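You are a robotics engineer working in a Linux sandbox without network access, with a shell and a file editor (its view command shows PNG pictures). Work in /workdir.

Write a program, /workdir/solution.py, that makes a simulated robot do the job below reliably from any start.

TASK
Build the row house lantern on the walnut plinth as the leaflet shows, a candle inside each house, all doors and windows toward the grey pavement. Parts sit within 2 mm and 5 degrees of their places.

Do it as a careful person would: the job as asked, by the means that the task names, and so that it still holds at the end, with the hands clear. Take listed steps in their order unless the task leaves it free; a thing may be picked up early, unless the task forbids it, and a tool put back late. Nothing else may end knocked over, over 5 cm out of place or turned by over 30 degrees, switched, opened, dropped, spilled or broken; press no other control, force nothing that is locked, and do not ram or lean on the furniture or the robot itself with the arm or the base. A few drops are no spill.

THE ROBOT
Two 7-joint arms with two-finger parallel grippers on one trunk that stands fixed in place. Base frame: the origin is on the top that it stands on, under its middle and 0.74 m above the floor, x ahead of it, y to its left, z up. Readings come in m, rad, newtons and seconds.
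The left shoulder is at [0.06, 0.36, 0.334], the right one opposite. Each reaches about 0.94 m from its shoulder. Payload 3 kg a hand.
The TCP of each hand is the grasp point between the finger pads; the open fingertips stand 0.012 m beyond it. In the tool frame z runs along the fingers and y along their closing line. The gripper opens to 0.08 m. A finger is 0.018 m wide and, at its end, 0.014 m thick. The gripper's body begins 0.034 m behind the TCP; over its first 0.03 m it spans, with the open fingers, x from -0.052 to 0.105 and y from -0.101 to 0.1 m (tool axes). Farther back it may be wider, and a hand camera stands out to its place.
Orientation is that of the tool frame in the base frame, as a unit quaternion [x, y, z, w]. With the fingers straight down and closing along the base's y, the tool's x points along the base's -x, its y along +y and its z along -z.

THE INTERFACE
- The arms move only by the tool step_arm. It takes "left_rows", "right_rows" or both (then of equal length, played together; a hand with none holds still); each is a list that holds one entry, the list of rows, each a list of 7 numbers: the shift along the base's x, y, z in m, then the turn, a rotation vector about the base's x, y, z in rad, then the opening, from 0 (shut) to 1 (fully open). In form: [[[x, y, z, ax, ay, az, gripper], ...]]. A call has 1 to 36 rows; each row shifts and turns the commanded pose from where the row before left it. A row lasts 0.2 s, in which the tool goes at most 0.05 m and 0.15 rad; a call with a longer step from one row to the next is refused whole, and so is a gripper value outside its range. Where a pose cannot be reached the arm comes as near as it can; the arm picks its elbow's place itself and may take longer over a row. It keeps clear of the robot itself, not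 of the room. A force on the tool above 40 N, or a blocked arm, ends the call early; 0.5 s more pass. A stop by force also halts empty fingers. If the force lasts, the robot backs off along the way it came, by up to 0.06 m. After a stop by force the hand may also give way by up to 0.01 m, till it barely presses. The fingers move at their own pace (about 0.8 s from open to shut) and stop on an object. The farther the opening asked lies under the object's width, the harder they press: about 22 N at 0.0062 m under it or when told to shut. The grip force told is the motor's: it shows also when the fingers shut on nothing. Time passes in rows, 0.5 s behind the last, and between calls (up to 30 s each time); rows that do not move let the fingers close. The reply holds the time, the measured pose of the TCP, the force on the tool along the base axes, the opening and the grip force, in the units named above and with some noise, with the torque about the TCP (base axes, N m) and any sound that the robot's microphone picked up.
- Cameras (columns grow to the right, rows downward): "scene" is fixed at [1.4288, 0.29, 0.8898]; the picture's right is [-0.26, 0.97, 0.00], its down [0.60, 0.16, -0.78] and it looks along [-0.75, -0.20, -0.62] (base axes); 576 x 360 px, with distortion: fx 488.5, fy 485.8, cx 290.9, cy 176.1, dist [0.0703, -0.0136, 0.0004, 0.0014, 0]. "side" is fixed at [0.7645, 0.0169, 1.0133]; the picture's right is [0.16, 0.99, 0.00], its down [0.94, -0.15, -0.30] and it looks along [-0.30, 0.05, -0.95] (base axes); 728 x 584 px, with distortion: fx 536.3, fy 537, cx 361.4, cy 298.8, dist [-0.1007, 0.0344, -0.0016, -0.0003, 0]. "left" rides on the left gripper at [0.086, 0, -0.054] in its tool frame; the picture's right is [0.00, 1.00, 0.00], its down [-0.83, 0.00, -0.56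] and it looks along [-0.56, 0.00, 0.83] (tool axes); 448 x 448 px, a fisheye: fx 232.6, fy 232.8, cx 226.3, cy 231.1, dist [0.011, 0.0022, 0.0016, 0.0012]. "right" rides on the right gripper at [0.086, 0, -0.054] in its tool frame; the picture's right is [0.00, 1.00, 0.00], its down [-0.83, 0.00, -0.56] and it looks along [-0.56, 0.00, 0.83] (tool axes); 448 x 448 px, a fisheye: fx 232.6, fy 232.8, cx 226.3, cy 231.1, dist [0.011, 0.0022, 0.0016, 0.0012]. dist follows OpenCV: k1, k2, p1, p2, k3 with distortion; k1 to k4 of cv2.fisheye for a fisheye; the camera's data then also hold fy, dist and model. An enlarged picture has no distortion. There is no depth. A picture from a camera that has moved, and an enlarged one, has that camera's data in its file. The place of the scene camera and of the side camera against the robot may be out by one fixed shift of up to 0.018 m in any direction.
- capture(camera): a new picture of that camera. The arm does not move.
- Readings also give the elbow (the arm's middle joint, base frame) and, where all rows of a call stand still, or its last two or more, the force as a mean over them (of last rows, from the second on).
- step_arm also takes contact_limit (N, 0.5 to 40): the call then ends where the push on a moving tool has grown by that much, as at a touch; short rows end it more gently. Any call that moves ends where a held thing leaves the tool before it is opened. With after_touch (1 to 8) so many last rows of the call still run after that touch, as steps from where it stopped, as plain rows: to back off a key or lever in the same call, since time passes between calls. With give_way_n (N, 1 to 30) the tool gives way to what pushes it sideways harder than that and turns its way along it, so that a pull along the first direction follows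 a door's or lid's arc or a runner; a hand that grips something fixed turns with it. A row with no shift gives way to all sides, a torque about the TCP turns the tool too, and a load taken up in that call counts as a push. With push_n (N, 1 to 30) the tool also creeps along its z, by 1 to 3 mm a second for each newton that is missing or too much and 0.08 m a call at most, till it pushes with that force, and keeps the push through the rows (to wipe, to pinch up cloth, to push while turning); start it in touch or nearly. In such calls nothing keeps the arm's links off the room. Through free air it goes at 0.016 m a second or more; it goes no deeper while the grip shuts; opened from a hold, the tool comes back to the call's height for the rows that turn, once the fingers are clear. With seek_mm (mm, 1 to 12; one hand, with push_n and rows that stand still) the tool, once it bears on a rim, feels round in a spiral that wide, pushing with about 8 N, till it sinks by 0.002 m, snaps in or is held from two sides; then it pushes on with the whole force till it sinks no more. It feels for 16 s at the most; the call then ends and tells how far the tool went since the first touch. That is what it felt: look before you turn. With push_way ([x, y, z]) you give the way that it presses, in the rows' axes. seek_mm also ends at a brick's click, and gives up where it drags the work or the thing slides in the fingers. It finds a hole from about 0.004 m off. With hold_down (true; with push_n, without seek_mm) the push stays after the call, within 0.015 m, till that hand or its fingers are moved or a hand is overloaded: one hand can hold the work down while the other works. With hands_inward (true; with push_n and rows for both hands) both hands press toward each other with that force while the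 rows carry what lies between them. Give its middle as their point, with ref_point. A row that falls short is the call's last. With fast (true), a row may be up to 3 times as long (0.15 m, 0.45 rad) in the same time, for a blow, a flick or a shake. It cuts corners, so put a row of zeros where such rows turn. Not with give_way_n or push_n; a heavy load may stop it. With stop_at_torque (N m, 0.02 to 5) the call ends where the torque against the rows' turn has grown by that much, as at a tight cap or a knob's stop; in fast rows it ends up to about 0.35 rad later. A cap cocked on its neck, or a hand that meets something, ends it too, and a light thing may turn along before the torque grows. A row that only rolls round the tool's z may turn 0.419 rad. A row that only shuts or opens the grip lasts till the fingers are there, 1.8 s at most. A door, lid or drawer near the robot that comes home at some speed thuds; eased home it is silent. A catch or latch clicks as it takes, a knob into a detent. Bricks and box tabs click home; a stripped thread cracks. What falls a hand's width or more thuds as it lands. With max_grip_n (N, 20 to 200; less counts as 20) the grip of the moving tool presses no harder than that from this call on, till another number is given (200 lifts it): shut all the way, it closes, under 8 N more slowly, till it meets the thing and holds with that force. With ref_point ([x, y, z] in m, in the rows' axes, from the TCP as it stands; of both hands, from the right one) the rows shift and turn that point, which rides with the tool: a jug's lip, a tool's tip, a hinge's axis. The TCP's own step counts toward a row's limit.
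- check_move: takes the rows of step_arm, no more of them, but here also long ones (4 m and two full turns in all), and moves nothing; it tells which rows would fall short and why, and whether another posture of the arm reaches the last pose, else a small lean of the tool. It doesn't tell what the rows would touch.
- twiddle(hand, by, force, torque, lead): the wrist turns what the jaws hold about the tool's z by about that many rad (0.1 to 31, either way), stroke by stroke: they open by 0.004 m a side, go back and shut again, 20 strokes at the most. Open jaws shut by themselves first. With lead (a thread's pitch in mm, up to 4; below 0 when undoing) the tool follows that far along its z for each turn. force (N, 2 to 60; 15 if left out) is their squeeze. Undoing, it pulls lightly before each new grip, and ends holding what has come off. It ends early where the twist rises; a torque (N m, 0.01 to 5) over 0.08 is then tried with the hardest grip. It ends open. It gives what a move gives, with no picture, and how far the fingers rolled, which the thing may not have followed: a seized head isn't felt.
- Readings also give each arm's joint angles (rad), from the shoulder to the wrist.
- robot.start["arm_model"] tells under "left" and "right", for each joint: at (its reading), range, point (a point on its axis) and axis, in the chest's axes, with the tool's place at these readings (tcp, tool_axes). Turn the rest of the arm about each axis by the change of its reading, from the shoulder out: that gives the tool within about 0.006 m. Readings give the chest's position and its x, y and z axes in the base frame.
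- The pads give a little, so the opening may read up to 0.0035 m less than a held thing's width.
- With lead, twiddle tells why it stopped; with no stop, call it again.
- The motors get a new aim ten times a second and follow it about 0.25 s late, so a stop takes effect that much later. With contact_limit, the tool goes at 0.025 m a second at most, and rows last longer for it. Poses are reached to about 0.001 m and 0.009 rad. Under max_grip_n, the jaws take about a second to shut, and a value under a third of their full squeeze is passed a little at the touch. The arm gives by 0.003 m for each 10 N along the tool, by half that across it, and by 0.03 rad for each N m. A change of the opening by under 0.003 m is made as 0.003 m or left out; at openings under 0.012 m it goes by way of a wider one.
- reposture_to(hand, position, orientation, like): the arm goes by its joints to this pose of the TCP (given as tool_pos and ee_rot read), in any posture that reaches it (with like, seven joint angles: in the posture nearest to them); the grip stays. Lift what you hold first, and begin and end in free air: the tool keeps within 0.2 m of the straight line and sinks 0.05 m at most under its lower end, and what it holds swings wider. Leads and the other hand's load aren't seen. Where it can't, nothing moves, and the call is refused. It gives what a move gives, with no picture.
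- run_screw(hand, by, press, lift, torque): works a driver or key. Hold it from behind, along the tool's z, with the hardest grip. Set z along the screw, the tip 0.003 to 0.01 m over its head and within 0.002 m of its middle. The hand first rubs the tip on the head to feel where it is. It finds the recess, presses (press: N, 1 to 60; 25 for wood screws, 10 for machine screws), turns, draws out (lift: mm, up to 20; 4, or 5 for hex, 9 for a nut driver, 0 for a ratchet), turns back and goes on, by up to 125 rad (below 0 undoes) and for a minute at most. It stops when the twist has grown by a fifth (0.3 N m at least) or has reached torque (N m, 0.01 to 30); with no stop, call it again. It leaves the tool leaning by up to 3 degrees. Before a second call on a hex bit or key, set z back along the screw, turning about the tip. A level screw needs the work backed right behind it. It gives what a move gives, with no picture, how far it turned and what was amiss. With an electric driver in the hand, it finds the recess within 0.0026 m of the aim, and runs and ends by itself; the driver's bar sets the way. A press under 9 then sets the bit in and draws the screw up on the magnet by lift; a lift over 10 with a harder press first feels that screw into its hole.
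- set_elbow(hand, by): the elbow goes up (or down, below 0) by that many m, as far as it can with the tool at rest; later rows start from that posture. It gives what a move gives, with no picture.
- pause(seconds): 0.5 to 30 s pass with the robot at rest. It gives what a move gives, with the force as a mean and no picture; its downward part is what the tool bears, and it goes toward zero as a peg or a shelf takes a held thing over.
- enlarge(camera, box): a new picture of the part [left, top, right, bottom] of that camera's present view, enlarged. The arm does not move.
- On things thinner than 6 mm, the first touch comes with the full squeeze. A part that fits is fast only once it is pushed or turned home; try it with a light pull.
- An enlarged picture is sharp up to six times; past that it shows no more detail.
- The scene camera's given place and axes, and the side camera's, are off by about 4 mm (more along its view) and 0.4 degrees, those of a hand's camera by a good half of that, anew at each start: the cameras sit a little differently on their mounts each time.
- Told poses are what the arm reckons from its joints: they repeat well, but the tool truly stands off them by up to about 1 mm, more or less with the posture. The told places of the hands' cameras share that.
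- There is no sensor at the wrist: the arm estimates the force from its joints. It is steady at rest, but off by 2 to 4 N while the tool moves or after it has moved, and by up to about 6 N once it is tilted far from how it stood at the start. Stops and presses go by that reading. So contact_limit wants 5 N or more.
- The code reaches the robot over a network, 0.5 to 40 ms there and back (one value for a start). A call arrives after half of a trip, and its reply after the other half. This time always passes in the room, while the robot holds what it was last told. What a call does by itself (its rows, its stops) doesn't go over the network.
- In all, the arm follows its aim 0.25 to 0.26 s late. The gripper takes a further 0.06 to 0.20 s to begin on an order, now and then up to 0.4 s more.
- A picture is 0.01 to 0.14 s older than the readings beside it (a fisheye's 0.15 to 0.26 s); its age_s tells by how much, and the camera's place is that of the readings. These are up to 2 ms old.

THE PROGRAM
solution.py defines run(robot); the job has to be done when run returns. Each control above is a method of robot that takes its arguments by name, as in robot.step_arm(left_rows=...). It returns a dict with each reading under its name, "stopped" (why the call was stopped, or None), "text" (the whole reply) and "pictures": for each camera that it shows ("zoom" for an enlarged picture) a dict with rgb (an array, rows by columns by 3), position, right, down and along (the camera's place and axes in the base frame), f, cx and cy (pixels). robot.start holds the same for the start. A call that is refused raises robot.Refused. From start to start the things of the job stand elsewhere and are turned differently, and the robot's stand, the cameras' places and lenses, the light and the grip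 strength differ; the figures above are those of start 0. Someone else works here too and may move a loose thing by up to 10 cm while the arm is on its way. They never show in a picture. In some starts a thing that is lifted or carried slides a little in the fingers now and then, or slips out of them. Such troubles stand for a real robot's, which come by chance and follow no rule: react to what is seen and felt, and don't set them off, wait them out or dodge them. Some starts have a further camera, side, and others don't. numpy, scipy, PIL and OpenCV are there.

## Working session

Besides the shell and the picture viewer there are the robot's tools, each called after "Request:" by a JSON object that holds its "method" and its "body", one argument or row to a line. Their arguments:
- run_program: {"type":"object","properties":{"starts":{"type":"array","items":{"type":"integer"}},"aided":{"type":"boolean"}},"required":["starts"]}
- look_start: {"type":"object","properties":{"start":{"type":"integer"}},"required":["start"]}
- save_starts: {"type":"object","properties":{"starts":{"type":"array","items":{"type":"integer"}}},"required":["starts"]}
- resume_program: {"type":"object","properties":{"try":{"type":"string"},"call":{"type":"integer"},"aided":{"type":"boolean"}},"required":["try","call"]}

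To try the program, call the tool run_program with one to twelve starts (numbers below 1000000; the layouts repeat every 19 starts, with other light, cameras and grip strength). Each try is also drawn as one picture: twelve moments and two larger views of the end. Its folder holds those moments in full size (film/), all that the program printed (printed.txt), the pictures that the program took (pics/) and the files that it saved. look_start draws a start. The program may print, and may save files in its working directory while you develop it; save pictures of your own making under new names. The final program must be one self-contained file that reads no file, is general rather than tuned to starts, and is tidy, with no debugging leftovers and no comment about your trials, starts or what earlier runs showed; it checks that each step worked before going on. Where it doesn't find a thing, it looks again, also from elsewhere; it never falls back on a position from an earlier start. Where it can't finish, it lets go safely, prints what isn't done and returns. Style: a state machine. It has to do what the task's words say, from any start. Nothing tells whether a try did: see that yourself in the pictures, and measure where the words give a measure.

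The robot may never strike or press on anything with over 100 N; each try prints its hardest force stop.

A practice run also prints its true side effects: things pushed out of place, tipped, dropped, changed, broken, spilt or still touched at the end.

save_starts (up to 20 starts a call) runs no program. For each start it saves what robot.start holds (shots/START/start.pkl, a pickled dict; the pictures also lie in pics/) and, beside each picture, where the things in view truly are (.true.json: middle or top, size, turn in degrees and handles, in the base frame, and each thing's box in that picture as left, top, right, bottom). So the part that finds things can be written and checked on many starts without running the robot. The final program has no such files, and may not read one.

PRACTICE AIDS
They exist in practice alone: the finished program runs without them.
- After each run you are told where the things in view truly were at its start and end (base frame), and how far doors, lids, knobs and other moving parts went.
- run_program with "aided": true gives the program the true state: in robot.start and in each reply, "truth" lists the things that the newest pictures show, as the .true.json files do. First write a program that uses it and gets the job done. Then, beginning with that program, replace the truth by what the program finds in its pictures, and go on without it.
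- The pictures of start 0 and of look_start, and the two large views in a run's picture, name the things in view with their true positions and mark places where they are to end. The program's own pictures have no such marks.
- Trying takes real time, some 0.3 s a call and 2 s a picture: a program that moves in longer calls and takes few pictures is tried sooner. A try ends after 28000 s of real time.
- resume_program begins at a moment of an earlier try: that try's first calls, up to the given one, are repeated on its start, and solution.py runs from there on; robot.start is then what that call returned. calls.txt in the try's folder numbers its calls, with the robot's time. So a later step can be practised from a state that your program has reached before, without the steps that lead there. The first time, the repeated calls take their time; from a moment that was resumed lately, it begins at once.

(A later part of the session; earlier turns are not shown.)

```bash
cd /workdir; ls -la . dev dev/src; wc -l dev/src/*.py; cat dev/src/p0_head.py dev/src/p1_mesh.py
```

```text
.:
total 96
drwxr-xr-x  7 agent agent  4096 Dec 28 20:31 .
drwxr-xr-x 22 root  root   4096 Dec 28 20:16 ..
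drwxr-xr-x  3 agent agent  4096 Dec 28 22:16 dev
drwxr-xr-x  2 agent agent  4096 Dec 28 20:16 pics
drwxr-xr-x 17 agent agent  4096 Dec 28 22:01 runs
drwxr-xr-x 21 agent agent  4096 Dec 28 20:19 shots
-rw-r--r--  1 agent agent 64246 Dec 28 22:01 solution.py
drwxr-xr-x  3 agent agent  4096 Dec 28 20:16 start0

dev:
total 172
drwxr-xr-x 3 agent agent 4096 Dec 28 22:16 .
drwxr-xr-x 7 agent agent 4096 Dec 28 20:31 ..
-rw-r--r-- 1 agent agent 1668 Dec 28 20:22 base.py
-rw-r--r-- 1 agent agent  184 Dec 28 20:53 build.py
-rw-r--r-- 1 agent agent 1469 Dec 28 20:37 kin0.py
-rw-r--r-- 1 agent agent 1138 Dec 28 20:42 meas.py
-rw-r--r-- 1 agent agent  328 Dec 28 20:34 mont.py
-rw-r--r-- 1 agent agent  278 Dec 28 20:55 mont2.py
-rw-r--r-- 1 agent agent 1557 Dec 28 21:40 off.py
-rw-r--r-- 1 agent agent  996 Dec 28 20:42 par1.pkl
-rw-r--r-- 1 agent agent 3011 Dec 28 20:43 par2.pkl
-rw-r--r-- 1 agent agent 3751 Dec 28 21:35 scene_10.pkl
-rw-r--r-- 1 agent agent 3751 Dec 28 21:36 scene_13.pkl
-rw-r--r-- 1 agent agent 3751 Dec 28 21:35 scene_15.pkl
-rw-r--r-- 1 agent agent 3751 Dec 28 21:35 scene_24.pkl
-rw-r--r-- 1 agent agent 3751 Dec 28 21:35 scene_3.pkl
-rw-r--r-- 1 agent agent 3574 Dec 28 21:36 scene_8.pkl
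-rw-r--r-- 1 agent agent  812 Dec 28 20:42 sf1.py
-rw-r--r-- 1 agent agent  633 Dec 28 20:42 sf2.py
-rw-r--r-- 1 agent agent 2342 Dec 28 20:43 sf3.py
-rw-r--r-- 1 agent agent  876 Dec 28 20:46 sf4.py
-rw-r--r-- 1 agent agent 7651 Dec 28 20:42 shapefit.py
drwxr-xr-x 2 agent agent 4096 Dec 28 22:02 src
-rw-r--r-- 1 agent agent  776 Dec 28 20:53 t_arm.py
-rw-r--r-- 1 agent agent 1952 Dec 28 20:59 t_bias.py
-rw-r--r-- 1 agent agent  608 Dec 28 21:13 t_big.py
-rw-r--r-- 1 agent agent  497 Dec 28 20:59 t_cal.py
-rw-r--r-- 1 agent agent 2231 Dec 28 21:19 t_cal2.py
-rw-r--r-- 1 agent agent 2725 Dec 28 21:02 t_col.py
-rw-r--r-- 1 agent agent 1616 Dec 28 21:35 t_find.py
-rw-r--r-- 1 agent agent 1751 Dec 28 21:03 t_find2.py
-rw-r--r-- 1 agent agent 1424 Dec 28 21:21 t_find3.py
-rw-r--r-- 1 agent agent  878 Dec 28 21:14 t_off.py
-rw-r--r-- 1 agent agent 1111 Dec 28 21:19 t_off2.py
-rw-r--r-- 1 agent agent 1864 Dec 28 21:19 t_pl.py
-rw-r--r-- 1 agent agent 2086 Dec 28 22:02 t_plan.py
-rw-r--r-- 1 agent agent 1738 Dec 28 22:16 t_why.py
-rw-r--r-- 1 agent agent  585 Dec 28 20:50 tr1.py
-rw-r--r-- 1 agent agent 2062 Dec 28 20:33 util.py
-rw-r--r-- 1 agent agent  760 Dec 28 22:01 x_log.py
-rw-r--r-- 1 agent agent  523 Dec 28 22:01 x_mast.py
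-rw-r--r-- 1 agent agent 1899 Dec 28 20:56 x_survey.py

dev/src:
total 80
drwxr-xr-x 2 agent agent  4096 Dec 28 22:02 .
drwxr-xr-x 3 agent agent  4096 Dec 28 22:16 ..
-rw-r--r-- 1 agent agent  2267 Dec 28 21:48 p0_head.py
-rw-r--r-- 1 agent agent  7296 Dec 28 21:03 p1_mesh.py
-rw-r--r-- 1 agent agent  7085 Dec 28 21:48 p2_kit.py
-rw-r--r-- 1 agent agent  3355 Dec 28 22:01 p3_world.py
-rw-r--r-- 1 agent agent 11201 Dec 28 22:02 p4_arm.py
-rw-r--r-- 1 agent agent 18192 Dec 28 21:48 p5_see.py
-rw-r--r-- 1 agent agent  7144 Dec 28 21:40 p6_find.py
-rw-r--r-- 1 agent agent  6406 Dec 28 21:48 p7_plan.py
   86 dev/src/p0_head.py
  141 dev/src/p1_mesh.py
  151 dev/src/p2_kit.py
   81 dev/src/p3_world.py
  214 dev/src/p4_arm.py
  378 dev/src/p5_see.py
  125 dev/src/p6_find.py
  162 dev/src/p7_plan.py
 1338 total
"""Builds the row house lantern on its plinth.

The hand cameras find every thing by fitting a model of its edges and colours to
enlarged pictures.  A planner tests each grip against models of the arms and of all
that stands on the table.  A state machine takes the parts in the leaflet's order:
locate, plan, grasp, carry, seat, verify.
"""
import heapq
import itertools
from collections import Counter
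from dataclasses import dataclass
from functools import cached_property

import cv2
import numpy as np
from scipy.spatial.transform import Rotation

MM = 1e-3
DEG = np.pi / 180
X, Y, Z = np.eye(3)


# ---------------------------------------------------------------- poses

def turn(vector):
    """The rotation matrix of a rotation vector."""
    return cv2.Rodrigues(np.asarray(vector, float))[0]


def turn_between(start, end):
    """The rotation vector that takes one rotation matrix to another."""
    return Rotation.from_matrix(end @ start.T).as_rotvec()


def pose(position=(0, 0, 0), rotation=np.eye(3)):
    result = np.eye(4)
    result[:3, :3], result[:3, 3] = rotation, position
    return result


def inverse(frame):
    return pose(-frame[:3, :3].T @ frame[:3, 3], frame[:3, :3].T)


def carry(frame, points):
    """Points given in a frame, as seen from that frame's parent."""
    return points @ frame[:3, :3].T + frame[:3, 3]


def shifted(frame, shift):
    return pose(frame[:3, 3] + shift, frame[:3, :3])


def nudged(frame, step, pivot):
    """A frame shifted by step[:3] and turned by step[3:] about a pivot."""
    rotation = turn(step[3:])
    return pose(pivot + step[:3] + rotation @ (frame[:3, 3] - pivot), rotation @ frame[:3, :3])


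def heading(frame):
    return np.arctan2(frame[1, 0] - frame[0, 1], frame[0, 0] + frame[1, 1])


def level(azimuth):
    return np.array([np.cos(azimuth), np.sin(azimuth), 0])


def lean(frame):
    """The angle between a frame's z and the vertical."""
    return np.arccos(np.clip(frame[2, 2], -1, 1))


def wrapped(angle):
    return (angle + np.pi) % (2 * np.pi) - np.pi


def length(vectors):
    return np.linalg.norm(vectors, axis=-1)


def unit(vectors):
    return vectors / (length(vectors)[..., None] + 1e-15)


def dots(first, second):
    return np.einsum('...i,...i', first, second)
# ---------------------------------------------------------------- shapes

def loft(rings, paints):
    """A solid through anticlockwise rings (mm), closed at both ends.

    paints names the colour of each band between two rings, or of all; '-' is no set colour.
    """
    rings = np.array(rings, float) * MM
    paints = paints.split()
    return rings, paints * (len(rings) - 1) if len(paints) == 1 else paints


def boxy(profile, paints, x=0.0, y=0.0):
    """A loft of rectangles, each given as half width, half depth and height."""
    return loft([[(x + i * a, y + j * b, z) for i, j in ((1, -1), (1, 1), (-1, 1), (-1, -1))]
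                 for a, b, z in profile], paints)


def block(xs, ys, zs, paint='-'):
    a, b = np.ptp(xs) / 2, np.ptp(ys) / 2
    return boxy([(0, 0, zs[0]), (a, b, zs[0]), (a, b, zs[1]), (0, 0, zs[1])], paint, np.mean(xs), np.mean(ys))


def circle(radius, sides):
    angles = np.arange(sides) * 2 * np.pi / sides
    return 2 * radius / (1 + np.cos(np.pi / sides)) * np.stack([np.cos(angles), np.sin(angles)], 1)


def lathed(profile, paints, x=0.0, y=0.0, sides=24):
    """A loft of circles, each given as radius and height."""
    return loft([[(x + a, y + b, z) for a, b in circle(r, sides)] for r, z in profile], paints)


def patch(outline, paint):
    """A flat patch of paint that shows on the side from which its outline runs anticlockwise."""
    middle = [np.mean(outline, 0)] * len(outline)
    return loft([middle, outline, middle], '- ' + paint)


def prisms_of(rings):
    """Upright prisms that enclose a loft: centre, half sizes and the radius of the corners."""
    for lower, upper in zip(rings, rings[1:]):
        rise = upper[:, 2].min() - lower[:, 2].max()
        if rise < 1 * MM:
            continue
        steps = 1 + int(np.abs(upper - lower)[:, :2].max() / (7 * MM))
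        for step in range(steps):
            points = np.concatenate([lower + (upper - lower) * (step + k) / steps for k in (0, 1)])
            half = np.ptp(points, axis=0) / 2
            yield [*(points.min(0) + half), *half, half[:2].min() if len(lower) > 4 else 0]


class Shape:
    """The faces, edges, colours and bulk of a thing.  Its origin is the middle of its foot."""

    def __init__(self, lofts, spacing=2 * MM, bulk=None):
        quads, paints, edges = [], [], []
        for rings, bands in lofts:
            sides = rings.shape[1]
            after = np.roll(rings, -1, axis=1)
            quads.append(np.stack([rings[:-1], after[:-1], after[1:], rings[1:]], 2).reshape(-1, 4, 3))
            face = len(paints) + np.arange(len(bands) * sides).reshape(-1, sides)
            paints += [paint for paint in bands for _ in range(sides)]
            for i, j in itertools.product(range(len(bands)), range(sides)):
                edges.append((rings[i, j], rings[i + 1, j], face[i, j], face[i, j - 1]))
                if i:
                    edges.append((rings[i, j], after[i, j], face[i, j], face[i - 1, j]))
        self.quads = np.concatenate(quads)
        self.paints = np.array(paints)
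        areas = np.cross(self.quads[:, 2] - self.quads[:, 0], self.quads[:, 3] - self.quads[:, 1]) / 2
        self.normals, self.areas = unit(areas), length(areas)
        self.vertices = np.unique(self.quads.reshape(-1, 3).round(6), axis=0)
        self.prisms = np.array([prism for rings, _ in bulk or lofts for prism in prisms_of(rings)])
        low, high = (self.prisms[:, :3] - self.prisms[:, 3:6]).min(0), (self.prisms[:, :3] + self.prisms[:, 3:6]).max(0)
        self.centre, self.half = (high + low) / 2, (high - low) / 2
        self.radius = length(self.half)
        self.sample_edges(edges, spacing)
        self.sample_faces(2 * spacing)
        self.hull = np.concatenate([self.edge_points, self.skin])

    def sample_edges(self, edges, spacing):
        starts, ends, first, second = (np.array(column) for column in zip(*edges))
        bend = dots(self.normals[first], self.normals[second])
        spans = length(ends - starts)
        counts = ((bend < 0.9999) & (spans > 0.7 * MM)) * np.maximum(1, np.round(spans / spacing)).astype(int)
        edge = np.repeat(np.arange(len(counts)), counts)
        share = (np.concatenate([np.arange(n) for n in counts]) + 0.5) / counts[edge]
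        self.edge_points = starts[edge] + share[:, None] * (ends - starts)[edge]
        self.edge_ways = unit(ends - starts)[edge]
        self.edge_spans = spans[edge] / counts[edge]
        self.edge_faces = np.stack([first, second], 1)[edge]
        self.edge_creased = (bend < np.cos(40 * DEG))[edge]

    def sample_faces(self, spacing):
        count = int(self.areas.sum() / spacing ** 2)
        steps = np.arange(count) + 0.5
        self.skin_faces = np.searchsorted(np.cumsum(self.areas), steps / count * self.areas.sum())
        u, v = (0.1 + 0.8 * (steps * ratio % 1)[:, None] for ratio in (0.7548777, 0.5698403))
        a, b, c, d = self.quads[self.skin_faces].transpose(1, 0, 2)
        self.skin = (a + u * (b - a)) * (1 - v) + (d + u * (c - d)) * v

    def facing(self, eye):
        return dots(self.normals, eye - self.quads[:, 0]) > 1e-9

    def hides(self, eye, points):
        """Which points lie behind one of the faces, as seen from an eye."""
        front = self.facing(eye)
        corners, normals, rays = self.quads[front] - eye, self.normals[front], points - eye
        behind = rays @ normals.T < dots(normals, corners[:, 0]) - 0.05 * MM
        for fence in np.cross(corners, np.roll(corners, -1, axis=1)).transpose(1, 2, 0):
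            behind &= rays @ fence <= 1e-16
        return behind.any(1)

    def edges_seen(self, eye):
        """The edge samples that show from an eye, as outline or as crease."""
        fronts = self.facing(eye)[self.edge_faces].sum(1)
        index = np.flatnonzero((fronts == 1) | (fronts == 2) & self.edge_creased)
        return index[~self.hides(eye, self.edge_points[index])]

    def skin_seen(self, eye):
        """The painted samples that show from an eye, and how squarely they face it."""
        slant = dots(self.normals[self.skin_faces], unit(eye - self.skin))
        index = np.flatnonzero((slant > 0.15) & (self.paints[self.skin_faces] != '-'))
        index = index[~self.hides(eye, self.skin[index])]
        return index, slant[index]

    def crossed(self, eye, points):
        """Which lines of sight from an eye pass through the bulk on the way to their points."""
        rays = (points - eye)[:, None] + 1e-12
        centres, halves = self.prisms[:, :3] - eye, self.prisms[:, 3:6] - 0.5 * MM
        first, second = (centres - halves) / rays, (centres + halves) / rays
        enter, leave = np.minimum(first, second).max(2), np.maximum(first, second).min(2)
        return ((enter < leave) & (enter < 1) & (leave > 0)).any(1)

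    def distance(self, points):
        """How far points lie outside the bulk; negative inside."""
        corner = self.prisms[:, 6]
        beyond = np.abs(points[:, None] - self.prisms[:, :3]) - self.prisms[:, 3:6]
        x, y, z = beyond[..., 0] + corner, beyond[..., 1] + corner, beyond[..., 2]
        flat = np.hypot(np.maximum(x, 0), np.maximum(y, 0)) + np.minimum(np.maximum(x, y), 0) - corner
        return (np.hypot(np.maximum(flat, 0), np.maximum(z, 0)) + np.minimum(np.maximum(flat, z), 0)).min(1)
```

```bash
cd /workdir; cat dev/src/p2_kit.py dev/src/p3_world.py
```

```text
# ---------------------------------------------------------------- the kit (sizes in mm)

WIDTH, DEPTH = 28, 26
GROUND_HEIGHT, UPPER_HEIGHT = 42, 36
SLAB, PITCH, ROW, DISC = 16, 58.5, 5, 0.4
TREE_PEGS = ((-108, -15, SLAB), (108, -15, SLAB))
FLAT_PEG, MANSARD_PEG = (12, 10, 14), (-8, 12, 27)
TRAY_FLOOR = 5


def facade(x, half, low, high, paint, out=0.3):
    corners = ((-half, low), (half, low), (half, high), (-half, high))
    return patch([(x + a, -DEPTH - out, z) for a, z in corners], paint)


def window(x, half, low, high):
    return [facade(x, half, low + 1, high - 0.5, '-', 0.2),
            facade(x, half + 1.7, low - 2, low + 0.3, 'white', 0.6),
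            facade(x, half + 1.7, high, high + 3, 'white', 0.5)]


def peg(x, y, z):
    return lathed([(0, z), (4, z), (4, z + 7.8), (2.8, z + 9), (0, z + 9)], 'pale', x, y, 16)


def storey(paint, height, front):
    top = height + 5
    return Shape([boxy([(24, 22, 0), (WIDTH, DEPTH, 0), (WIDTH, DEPTH, height), (23.1, 21.1, height),
                  (23.1, 21.1, top - 1.3), (21.8, 19.8, top), (19.3, 17.3, top), (19.3, 17.3, height - 4),
                  (24, 22, height - 4), (24, 22, 0)],
                 f'{paint} {paint} {paint} pale pale pale - - -')] + front)


def ground_floor(paint):
    door = [facade(-13.3, 8, 0.5, 34, 'white'), facade(-13.3, 6, 1, 31, '-', 0.5)]
    return storey(paint, GROUND_HEIGHT, door + window(10.6, 8.2, 14, 33))


def upper_floor(paint):
    return storey(paint, UPPER_HEIGHT, window(-12, 5.4, 9, 28) + window(12, 5.4, 9, 28))


def roof(profile, paint):
    return boxy([(0, 0, 8), (24, 22, 8), (24, 22, 0), (WIDTH, DEPTH, 0)] + profile,
                '- - ' + f'{paint} ' * (len(profile) + 1))


def gable_roof():
    return Shape([roof([(WIDTH, DEPTH, 9), (0.2, DEPTH, 35), (0, 0, 35)], 'navy'),
                  patch([(x, -DEPTH - 0.4, 16.4 + z) for x, z in circle(5, 16)], 'white')])


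def flat_roof():
    return Shape([roof([(WIDTH, DEPTH, 14), (0, 0, 14)], 'white'), peg(*FLAT_PEG),
                  block((-WIDTH, WIDTH), (-DEPTH, -20), (14, 20), 'white')])


def mansard_roof():
    return Shape([roof([(WIDTH, DEPTH, 9), (19.2, DEPTH, 27), (0, 0, 27)], 'slate'), peg(*MANSARD_PEG),
                  facade(-9, 4.2, 10, 21, 'white', 1), facade(9, 4.2, 10, 21, 'white', 1)])


def candle():
    return Shape([lathed([(0, 0), (17.5, 0), (17.5, 16.6), (0, 16.6)], 'white'),
                  lathed([(0, 17), (1.5, 17), (4, 22), (0.8, 31.5), (0, 31.5)], 'yellow', sides=12)])


def chimney_pot():
    return Shape([lathed([(4.5, 0), (7, 0), (7, 18), (8, 18), (8, 22), (4.5, 22), (4.5, 0)],
                         'clay clay clay clay clay -', sides=20)], 1.5 * MM)


def tree():
    return Shape([lathed([(0, 0), (12, 0), (12, 14), (4, 14), (4, 26), (6.5, 26), (13, 33), (13, 48), (3, 64), (0, 64)],
                         '- - - - green green green green green', sides=20)])


def wedge(x, i, j):
    """One of the four corners of the socket at x."""
    def ring(inset, z):
        a, b, leg = 23.1 - inset, 21.1 - inset, 18 - 3.4 * inset
        return [(x + i * u, ROW + j * v, z) for u, v in ((a, b), (a - leg, b), (a, b - leg))][::i * j]
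    rings = [ring(0, SLAB), ring(0, SLAB + 3.8), ring(1.2, SLAB + 5)]
    return loft([[np.mean(rings[0], 0)] * 3, *rings, [np.mean(rings[-1], 0)] * 3], 'pale')


def plinth(sockets):
    rounding = [(1.4, 0), (0.3, 0.5), (0, 1.6), (0, SLAB - 1.6), (0.3, SLAB - 0.5), (1.4, SLAB)]
    lofts = [boxy([(0, 0, 0), *((125 - inset, 45 - inset, z) for inset, z in rounding), (0, 0, SLAB)], 'walnut'),
             block((-87.3, 87.3), (-42.2, -25.2), (SLAB, SLAB + 1.3), 'grey')]
    for x in sockets:
        lofts.append(patch([(x + a, ROW + b, SLAB + DISC) for a, b in circle(17.5, 24)], 'yellow'))
        lofts += [wedge(x, i, j) for i in (-1, 1) for j in (-1, 1)]
    return Shape(lofts + [peg(*where) for where in TREE_PEGS], 3 * MM)


def tray():
    """The outside of a tray, and its floor and rims as its bulk."""
    a, b, wall, height = 126, 123, 7, 12
    rims = [block(xs, ys, (0, height)) for xs, ys in (
        ((-a, a), (b - wall, b)), ((-a, a), (-b, wall - b)), ((a - wall, a), (-b, b)), ((-a, wall - a), (-b, b)))]
    return Shape([block((-a, a), (-b, b), (0, height - 1), 'wood')], 8 * MM,
                 rims + [block((-a, a), (-b, b), (0, TRAY_FLOOR))])


def leaflet():
    """The leaflet's face with its dark view from above, and the board with its stand as its bulk."""
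    sheet, panel = (patch([(xs[i], y, zs[j]) for i, j in ((0, 0), (1, 0), (1, 1), (0, 1))], paint)
                    for xs, y, zs, paint in (((-211, 211), 0, (0, 305), 'white'), ((11, 191), -0.5, (13, 77), '-')))
    return Shape([sheet, panel], 10 * MM, [block((-213, 213), (-1, 40), (0, 308))])


def holds(height, shifts=(), heights=(), across=None):
    """Where the pads may lie, the best first: closing axis (y is 1), shift along the face, height."""
    along = [(0, height)] + [(0, z) for z in heights] + [(s * x, height) for x in shifts for s in (-1, 1)]
    crosswise = [] if across is None else [(0, x, z - height + across) for x, z in along]
    return [(1, x, z) for x, z in along] + crosswise


class Kind:
    """A sort of thing.

    paint is the colour that picks it out, pads says where it may be held, and a spun one is round.
    rests are the turns in which it can lie on a table, the right one first.
    """

    def __init__(self, name, shape, paint, pads=(), rests=((X, 0),), spun=False, width=2 * DEPTH):
        self.name, self.shape, self.paint, self.pads, self.spun = name, shape, paint, pads, spun
        self.rests = [turn(axis * angle * DEG) for axis, angle in rests]
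        self.widths = 2 * WIDTH * MM, width * MM


def box_rests(sideways, *more):
    return (X, 0), (Y, sideways), (Y, -sideways), (X, 90), (X, -90), *more


COLOURS = ('red', 'teal', 'yellow')
GROUND = {paint: Kind(f'{paint} ground floor', ground_floor(paint), paint,
                      holds(33, (11, 19), (37, 22, 10), 33), box_rests(90, (X, 180))) for paint in COLOURS}
UPPER = {paint: Kind(f'{paint} upper floor', upper_floor(paint), paint,
                     holds(27, (11, 19), (31, 18, 10), 27), box_rests(90, (X, 180))) for paint in COLOURS}
GABLE = Kind('gable roof', gable_roof(), 'navy', holds(15, (9,), (18, 21), 12), box_rests(137))
FLAT = Kind('flat roof', flat_roof(), 'white', holds(12.5, (11, 19), (15, 17.5, 7), 12.5), box_rests(90, (X, 175)))
MANSARD = Kind('mansard roof', mansard_roof(), 'slate', holds(17, (10,), (20, 23), 12), box_rests(116, (X, 167)))
CANDLE = Kind('candle', candle(), 'white', holds(17, (), (19.5, 8)), ((Y, 0), (Y, 90), (Y, 139)), True, 35)
CHIMNEY = Kind('chimney pot', chimney_pot(), 'clay', holds(17, (), (21, 13, 6)), ((Y, 0), (Y, 87), (Y, 180)), True, 16)
TREE = Kind('tree', tree(), 'green', holds(42, (), (47, 36)), ((Y, 0), (Y, 88)), True, 26)
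PLINTH = Kind('plinth', plinth((-PITCH, 0, PITCH)), 'walnut')
BARE_PLINTH = Kind('plinth', plinth(()), 'walnut')
TRAY = Kind('tray', tray(), 'wood')
LEAFLET = Kind('leaflet', leaflet(), 'white', rests=((X, -30),))
# ---------------------------------------------------------------- things and the room that they take

@dataclass(eq=False)
class Thing:
    """A shape at a pose in the base frame."""
    shape: Shape
    frame: np.ndarray
    kind: Kind = None

    @property
    def centre(self):
        return carry(self.frame, self.shape.centre)

    def at(self, frame):
        return Thing(self.shape, frame, self.kind)

    def distance(self, points, reach):
        """How far points lie from the thing, or the reach where they lie farther."""
        local = carry(inverse(self.frame), points)
        result = np.zeros(len(points)) + reach
        near = (np.abs(local - self.shape.centre) - self.shape.half).max(1) < reach
        if near.any():
            result[near] = np.minimum(result[near], self.shape.distance(local[near]))
        return result

    def hides(self, eye, points):
        rays, towards = unit(points - eye), self.centre - eye
        result = length(towards - (rays @ towards)[:, None] * rays) < self.shape.radius
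        if result.any():
            back = inverse(self.frame)
            result[result] = self.shape.crossed(carry(back, eye), carry(back, points[result]))
        return result


def clearance(things, points, radii=0.0, reach=20 * MM):
    """The least room between balls and things, up to a reach."""
    radii = np.zeros(len(points)) + radii
    low, high = (points - radii[:, None]).min(0), (points + radii[:, None]).max(0)
    for thing in things:
        span = np.abs(thing.frame[:3, :3]) @ thing.shape.half + reach
        if (thing.centre + span > low).all() and (thing.centre - span < high).all():
            reach = min(reach, (thing.distance(points, radii + reach) - radii).min())
    return reach


def fixture(lofts, x=0.0, y=0.0):
    return Thing(Shape(lofts, 1.0), pose((x, y, 0)))


def column(profile, x, y):
    return fixture([lathed([(0, 0)] + profile + [(0, profile[-1][1])], '-')], x, y)


TABLE = fixture([block((-1500, 1500), (-1500, 1500), (-200, 0))])
MAST = column([(55, 0), (55, 130), (19, 130), (19, 900)], 0, 0)
PEDESTAL = [(105, 0), (105, 140), (76, 140), (76, 260), (90, 260), (90, 760)]

FINGER = Shape([loft([[(x * a, y, z) for x, y in ((1, 0), (1, thick), (-1, thick), (-1, 0))] for a, thick, z in (
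    (0, 0, -34), (10.5, 26, -34), (10.5, 26, -24), (9, 14, 1), (9, 14, 12), (0, 0, 12))], '-')], 2.5 * MM)
PALM = Shape([boxy([(0, 0, -125), (32, 102, -125), (32, 102, -85), (20, 102, -45), (18, 100, -34), (0, 0, -34)], '-'),
              block((-52, -28), (-16, 16), (-80, -43))], 6 * MM)
CAMERA_BODY = Shape([block((78, 112), (-16, 16), (-80, -46)), block((30, 90), (-10, 10), (-100, -70))], 5 * MM)
PAD_CENTRE, WIDE_OPEN = 3.25 * MM, 80 * MM


def finger_frames(gap):
    return [pose(side * gap / 2 * Y, turn(Z * np.pi * (side < 0))) for side in (1, -1)]


def hand_points(gap):
    """Points on the hand's surface in the tool frame; those of the fingers come first."""
    return np.concatenate([carry(frame, FINGER.hull) for frame in finger_frames(gap)] + [PALM.hull, CAMERA_BODY.hull])


def hand_turn(azimuth, tilt=0.0):
    """Fingers down and camera toward an azimuth; a tilt about the closing line raises the camera."""
    return turn(azimuth * Z) @ np.diag([1.0, -1, -1]) @ turn(tilt * Y)


def hand_azimuth(frame):
    return np.arctan2(frame[0, 1], -frame[1, 1])
```

```bash
cd /workdir; cat dev/src/p4_arm.py
```

```text
# ---------------------------------------------------------------- the arms

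ROW_SHIFT, ROW_TURN, ROWS_PER_CALL = 45 * MM, 0.14, 36
JOINT_MARGIN, ELBOW_BEND, WRIST_OFFSET, WRIST_HEIGHT = 0.1, 0.62, 0.088, 0.21
TOUCH = 7
CRUISE_ROOM, LINK_ROOM, LEAST_ROOM = 15 * MM, 8 * MM, 0.8 * MM
LOOSE, UNSEEN, SAFE_HEIGHT = 0.07, 0.29, 0.42


class Halted(Exception):
    """A move did not get where it was sent."""


def eased(steps):
    """Shares of a way that begin and end slowly, none of them longer than one of so many steps."""
    count = int(np.ceil(steps)) + 2
    speeds = np.minimum(1, (np.minimum(np.arange(count), np.arange(count)[::-1]) + 0.7) / 2)
    return np.cumsum(speeds) / speeds.sum()


def glide(start, end, swing=None, about=None, shift=ROW_SHIFT):
    """The tool's poses, row by row, from start to end.

    swing is its turn about the vertical; with about, it keeps to an arc round that point.
    """
    if swing is None:
        swing = wrapped(hand_azimuth(end) - hand_azimuth(start))
    rest = Rotation.from_matrix((turn(swing * Z) @ start[:3, :3]).T @ end[:3, :3]).as_rotvec()
    first, last = start[:3, 3], end[:3, 3]
    span = length(last - first)
    if about is not None:
        near, far = (complex(*(point - about)[:2]) for point in (first, last))
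        spiral = np.log(far / near)
        span = np.hypot(abs(spiral) * max(abs(near), abs(far)), last[2] - first[2])
    poses, steps = [], max(span / shift, (abs(swing) + length(rest)) / ROW_TURN)
    for share in eased(steps) if steps > 1e-3 else []:
        position = first + share * (last - first)
        if about is not None:
            point = near * np.exp(share * spiral)
            position[:2] = about[0] + point.real, about[1] + point.imag
        poses.append(pose(position, turn(share * swing * Z) @ start[:3, :3] @ turn(share * rest)))
    return poses


def sweeps_clear(things, poses, points, room):
    """Whether points on the tool keep some room from things in each of the poses."""
    return not poses or clearance(things, np.concatenate([carry(frame, points) for frame in poses]), reach=room) >= room


class Arm:
    """One arm: its readings, a model of its joints and links, and its moves."""

    def __init__(self, robot, name):
        self.robot, self.name = robot, name
        model = robot.start['arm_model'][name]
        chest = pose(robot.start['chest position'], np.array(robot.start['chest axes']).T)
        self.zero, self.limits = np.array(model['at']), np.array(model['range'])
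        self.pivots = carry(chest, np.array(model['point']))
        self.axes = unit(np.array(model['axis'])) @ chest[:3, :3].T
        self.home = chest @ pose(model['tcp'], np.array(model['tool_axes']).T)
        self.twists = np.zeros((7, 4, 4))
        self.twists[:, :3, :3] = np.cross(np.eye(3), self.axes[:, None])
        self.twists[:, :3, 3] = np.cross(self.pivots, self.axes)
        self.base = self.pivots[0] * (1, 1, 0)
        self.pedestal = column(PEDESTAL, *self.base[:2])
        self.span = length(self.chain(np.eye(7)[3] * ELBOW_BEND)[1][5] - self.pivots[1])
        self.read(robot.start)
        self.order = min(self.gap, WIDE_OPEN)
        self.load = None

    def read(self, reply):
        rotation = Rotation.from_quat(reply[self.name + '_ee_rot']).as_matrix()
        self.tool = pose(reply[self.name + '_tool_pos'], rotation)
        self.joints = np.array(reply[self.name + '_joint angles'])
        self.gap = reply[self.name + '_finger_gap']
        self.force = np.array(reply[self.name + '_contact_force'])
        return reply['stopped'] if 'stopped' in reply else None

    # -- the model

    def chain(self, joints):
        """The tool's pose and the joints' pivots and axes in a posture."""
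        angles = (joints - self.zero)[:, None, None]
        frames = np.eye(4) + np.sin(angles) * self.twists + (1 - np.cos(angles)) * self.twists @ self.twists
        for i in range(1, 7):
            frames[i] = frames[i - 1] @ frames[i]
        pivots = (frames[:, :3, :3] @ self.pivots[..., None])[..., 0] + frames[:, :3, 3]
        return frames[6] @ self.home, pivots, (frames[:, :3, :3] @ self.axes[..., None])[..., 0]

    def follow(self, joints, poses):
        """The postures that the arm takes along poses, or None where it would near a limit."""
        low = np.minimum(self.limits[:, 0] + JOINT_MARGIN, joints - 0.02)
        high = np.maximum(self.limits[:, 1] - JOINT_MARGIN, joints + 0.02)
        low[3] = min(ELBOW_BEND, joints[3] - 0.02)
        postures = []
        for target in poses:
            before = joints
            for share in (0.5, 1, 1):
                tool, pivots, axes = self.chain(joints)
                error = np.append(target[:3, 3] - tool[:3, 3], cv2.Rodrigues(target[:3, :3] @ tool[:3, :3].T)[0])
                effect = np.hstack([np.cross(axes, tool[:3, 3] - pivots), axes])
                joints = joints + effect @ np.linalg.solve(effect.T @ effect + 1e-7 * np.eye(6), share * error)
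            if (joints < low).any() or (joints > high).any() or np.abs(joints - before).max() > 0.45:
                return None
            postures.append(joints)
        return postures

    def links(self, joints):
        """Balls that enclose the links from the elbow to the flange: centres and radii."""
        tool, pivots, axes = self.chain(joints)
        elbow, wrist, flange = pivots[3], pivots[5], tool[:3, 3] - 0.13 * tool[:3, 2]
        aside = 0.075 * axes[5]
        balls = [(elbow, 0.1), (wrist, 0.06), (wrist + aside, 0.058), (wrist - aside, 0.058), (pivots[6], 0.055),
                 (pivots[6] - 0.05 * tool[:3, 2], 0.05), (flange, 0.06), (flange - 0.04 * tool[:3, 2], 0.05)]
        balls += [(wrist - share * (wrist - elbow), 0.085) for share in (0.2, 0.4, 0.6, 0.8)]
        return tuple(np.array(column) for column in zip(*balls))

    def links_clear(self, postures, things):
        centres, radii = (np.concatenate(column) for column in zip(*map(self.links, postures)))
        return clearance([thing for thing in things if thing is not self.pedestal], centres, radii) >= LINK_ROOM

    def route(self, joints, start, end, things, gap, load=None, ceiling=LOOSE):
        """A free way up, across above a ceiling and down: its poses and the last posture, or None."""
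        hand = hand_points(gap)[::3]
        laden = hand if load is None else np.concatenate([hand, carry(load.frame, load.shape.hull[::4])])
        swing = wrapped(hand_azimuth(end) - hand_azimuth(start))
        lowest = min(carry(frame, laden)[:, 2].min() - frame[2, 3] for frame in (start, end))
        base = max(start[2, 3], end[2, 3], ceiling + CRUISE_ROOM - lowest)
        for swing in (swing, swing - 2 * np.pi * np.sign(swing)):
            for height in base + np.array([0, 0.03, 0.06, 0.1, 0.16, 0.24, 0.32]):
                first, last = (shifted(frame, (height - frame[2, 3]) * Z) for frame in (start, end))
                up, across, down = glide(start, first), glide(first, last, swing, self.base), glide(last, end)
                postures = self.follow(joints, up + across + down)
                if postures is None or not self.links_clear(postures[-1:], things):
                    break
                if (self.links_clear(postures[len(up):], things) and sweeps_clear(things, across, laden, CRUISE_ROOM)
                        and sweeps_clear(things, down, hand, LEAST_ROOM)):
                    return up + across + down, postures[-1]
        return None

    def reaches(self, tool):
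        """Whether the wrist can come near enough to a pose of the tool."""
        x, y, z = carry(inverse(tool), self.pivots[1])
        return np.hypot(np.hypot(x, y) - WRIST_OFFSET, z + WRIST_HEIGHT) < self.span

    def bearing(self, point):
        return np.arctan2(*(point[:2] - self.base[:2])[::-1])

    def easy_posture(self, azimuth, swing=0.0):
        """A high posture that points toward an azimuth and has the elbow swung to one side."""
        hand, joints = np.sign(self.axes[0, 2]), np.array([0, 0.27, 0, 1.55, 0, np.pi - 1.82, 0])
        upright = self.chain(joints)[0]
        for _ in range(round(abs(swing) / 0.1)):
            joints = self.follow(joints + 0.1 * np.sign(swing) * hand * np.array([1, 0, -1, 0, 0, 0, 0]), [upright])[0]
        return joints + azimuth * hand * np.eye(7)[0]

    # -- the moves

    def rows(self, poses):
        return [[*(after[:3, 3] - before[:3, 3]), *turn_between(before[:3, :3], after[:3, :3]), self.order / WIDE_OPEN]
                for before, after in zip([self.tool] + poses, poses)]

    def play(self, rows, **guards):
        """Plays rows; returns why they were stopped, or None."""
        for chunk in np.array_split(rows, -(-len(rows) // ROWS_PER_CALL)) if rows else ():
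            stopped = self.read(self.robot.step_arm(**{self.name + '_rows': [chunk.tolist()]}, **guards))
            if stopped:
                return stopped
        return None

    def drive(self, poses):
        """Moves along poses, all the way."""
        stopped = self.play(self.rows(poses))
        if stopped or poses and length(self.tool[:3, 3] - poses[-1][:3, 3]) > 8 * MM:
            raise Halted(stopped or 'the arm fell short')

    def feel_down(self, poses, last_bit, beyond=0.0):
        """Follows a way and feels along its descent, slowly at the last; returns how far above its end it stops."""
        end, heights = poses[-1], np.array([frame[2, 3] for frame in [self.tool] + poses])
        self.drive(poses[:np.flatnonzero(heights > heights.max() - 0.01 * MM)[-1]])
        for height, shift in ((last_bit, 10 * MM), (-beyond, 1.5 * MM)):
            if self.play(self.rows(glide(self.tool, shifted(end, height * Z), shift=shift)), contact_limit=TOUCH):
                break
        return self.tool[2, 3] - end[2, 3]

    def can_drive(self, poses):
        rows = self.rows(poses[::-1 - len(poses) // ROWS_PER_CALL][::-1])
        return not rows or 'would fall short' not in self.robot.check_move(**{self.name + '_rows': [rows]})['text']

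    def grip(self, gap):
        self.order = min(gap, WIDE_OPEN)
        self.play([[0] * 6 + [self.order / WIDE_OPEN]])

    def settle(self):
        self.read(self.robot.pause(seconds=0.5))

    def lift(self, rise):
        self.play(self.rows(glide(self.tool, shifted(self.tool, rise * Z))))

    def stand(self, azimuth, swing=0.0):
        """Rises clear of everything and goes into an easy posture."""
        first = self.bearing(self.tool[:3, 3])
        if self.tool[2, 3] < SAFE_HEIGHT:
            self.lift(max(0, UNSEEN - self.tool[2, 3]))
            high = pose(self.base + 0.5 * level(first) + SAFE_HEIGHT * Z, self.tool[:3, :3])
            self.play(self.rows(glide(self.tool, high)))
        for step in np.linspace(first, azimuth, 2 + int(abs(azimuth - first) / (75 * DEG)))[1:]:
            joints = self.easy_posture(step, swing)
            tool = self.chain(joints)[0]
            stopped = self.read(self.robot.reposture_to(
                hand=self.name, position=tool[:3, 3].tolist(), like=joints.tolist(),
                orientation=Rotation.from_matrix(tool[:3, :3]).as_quat().tolist()))
            if stopped:
                raise Halted(stopped)
```

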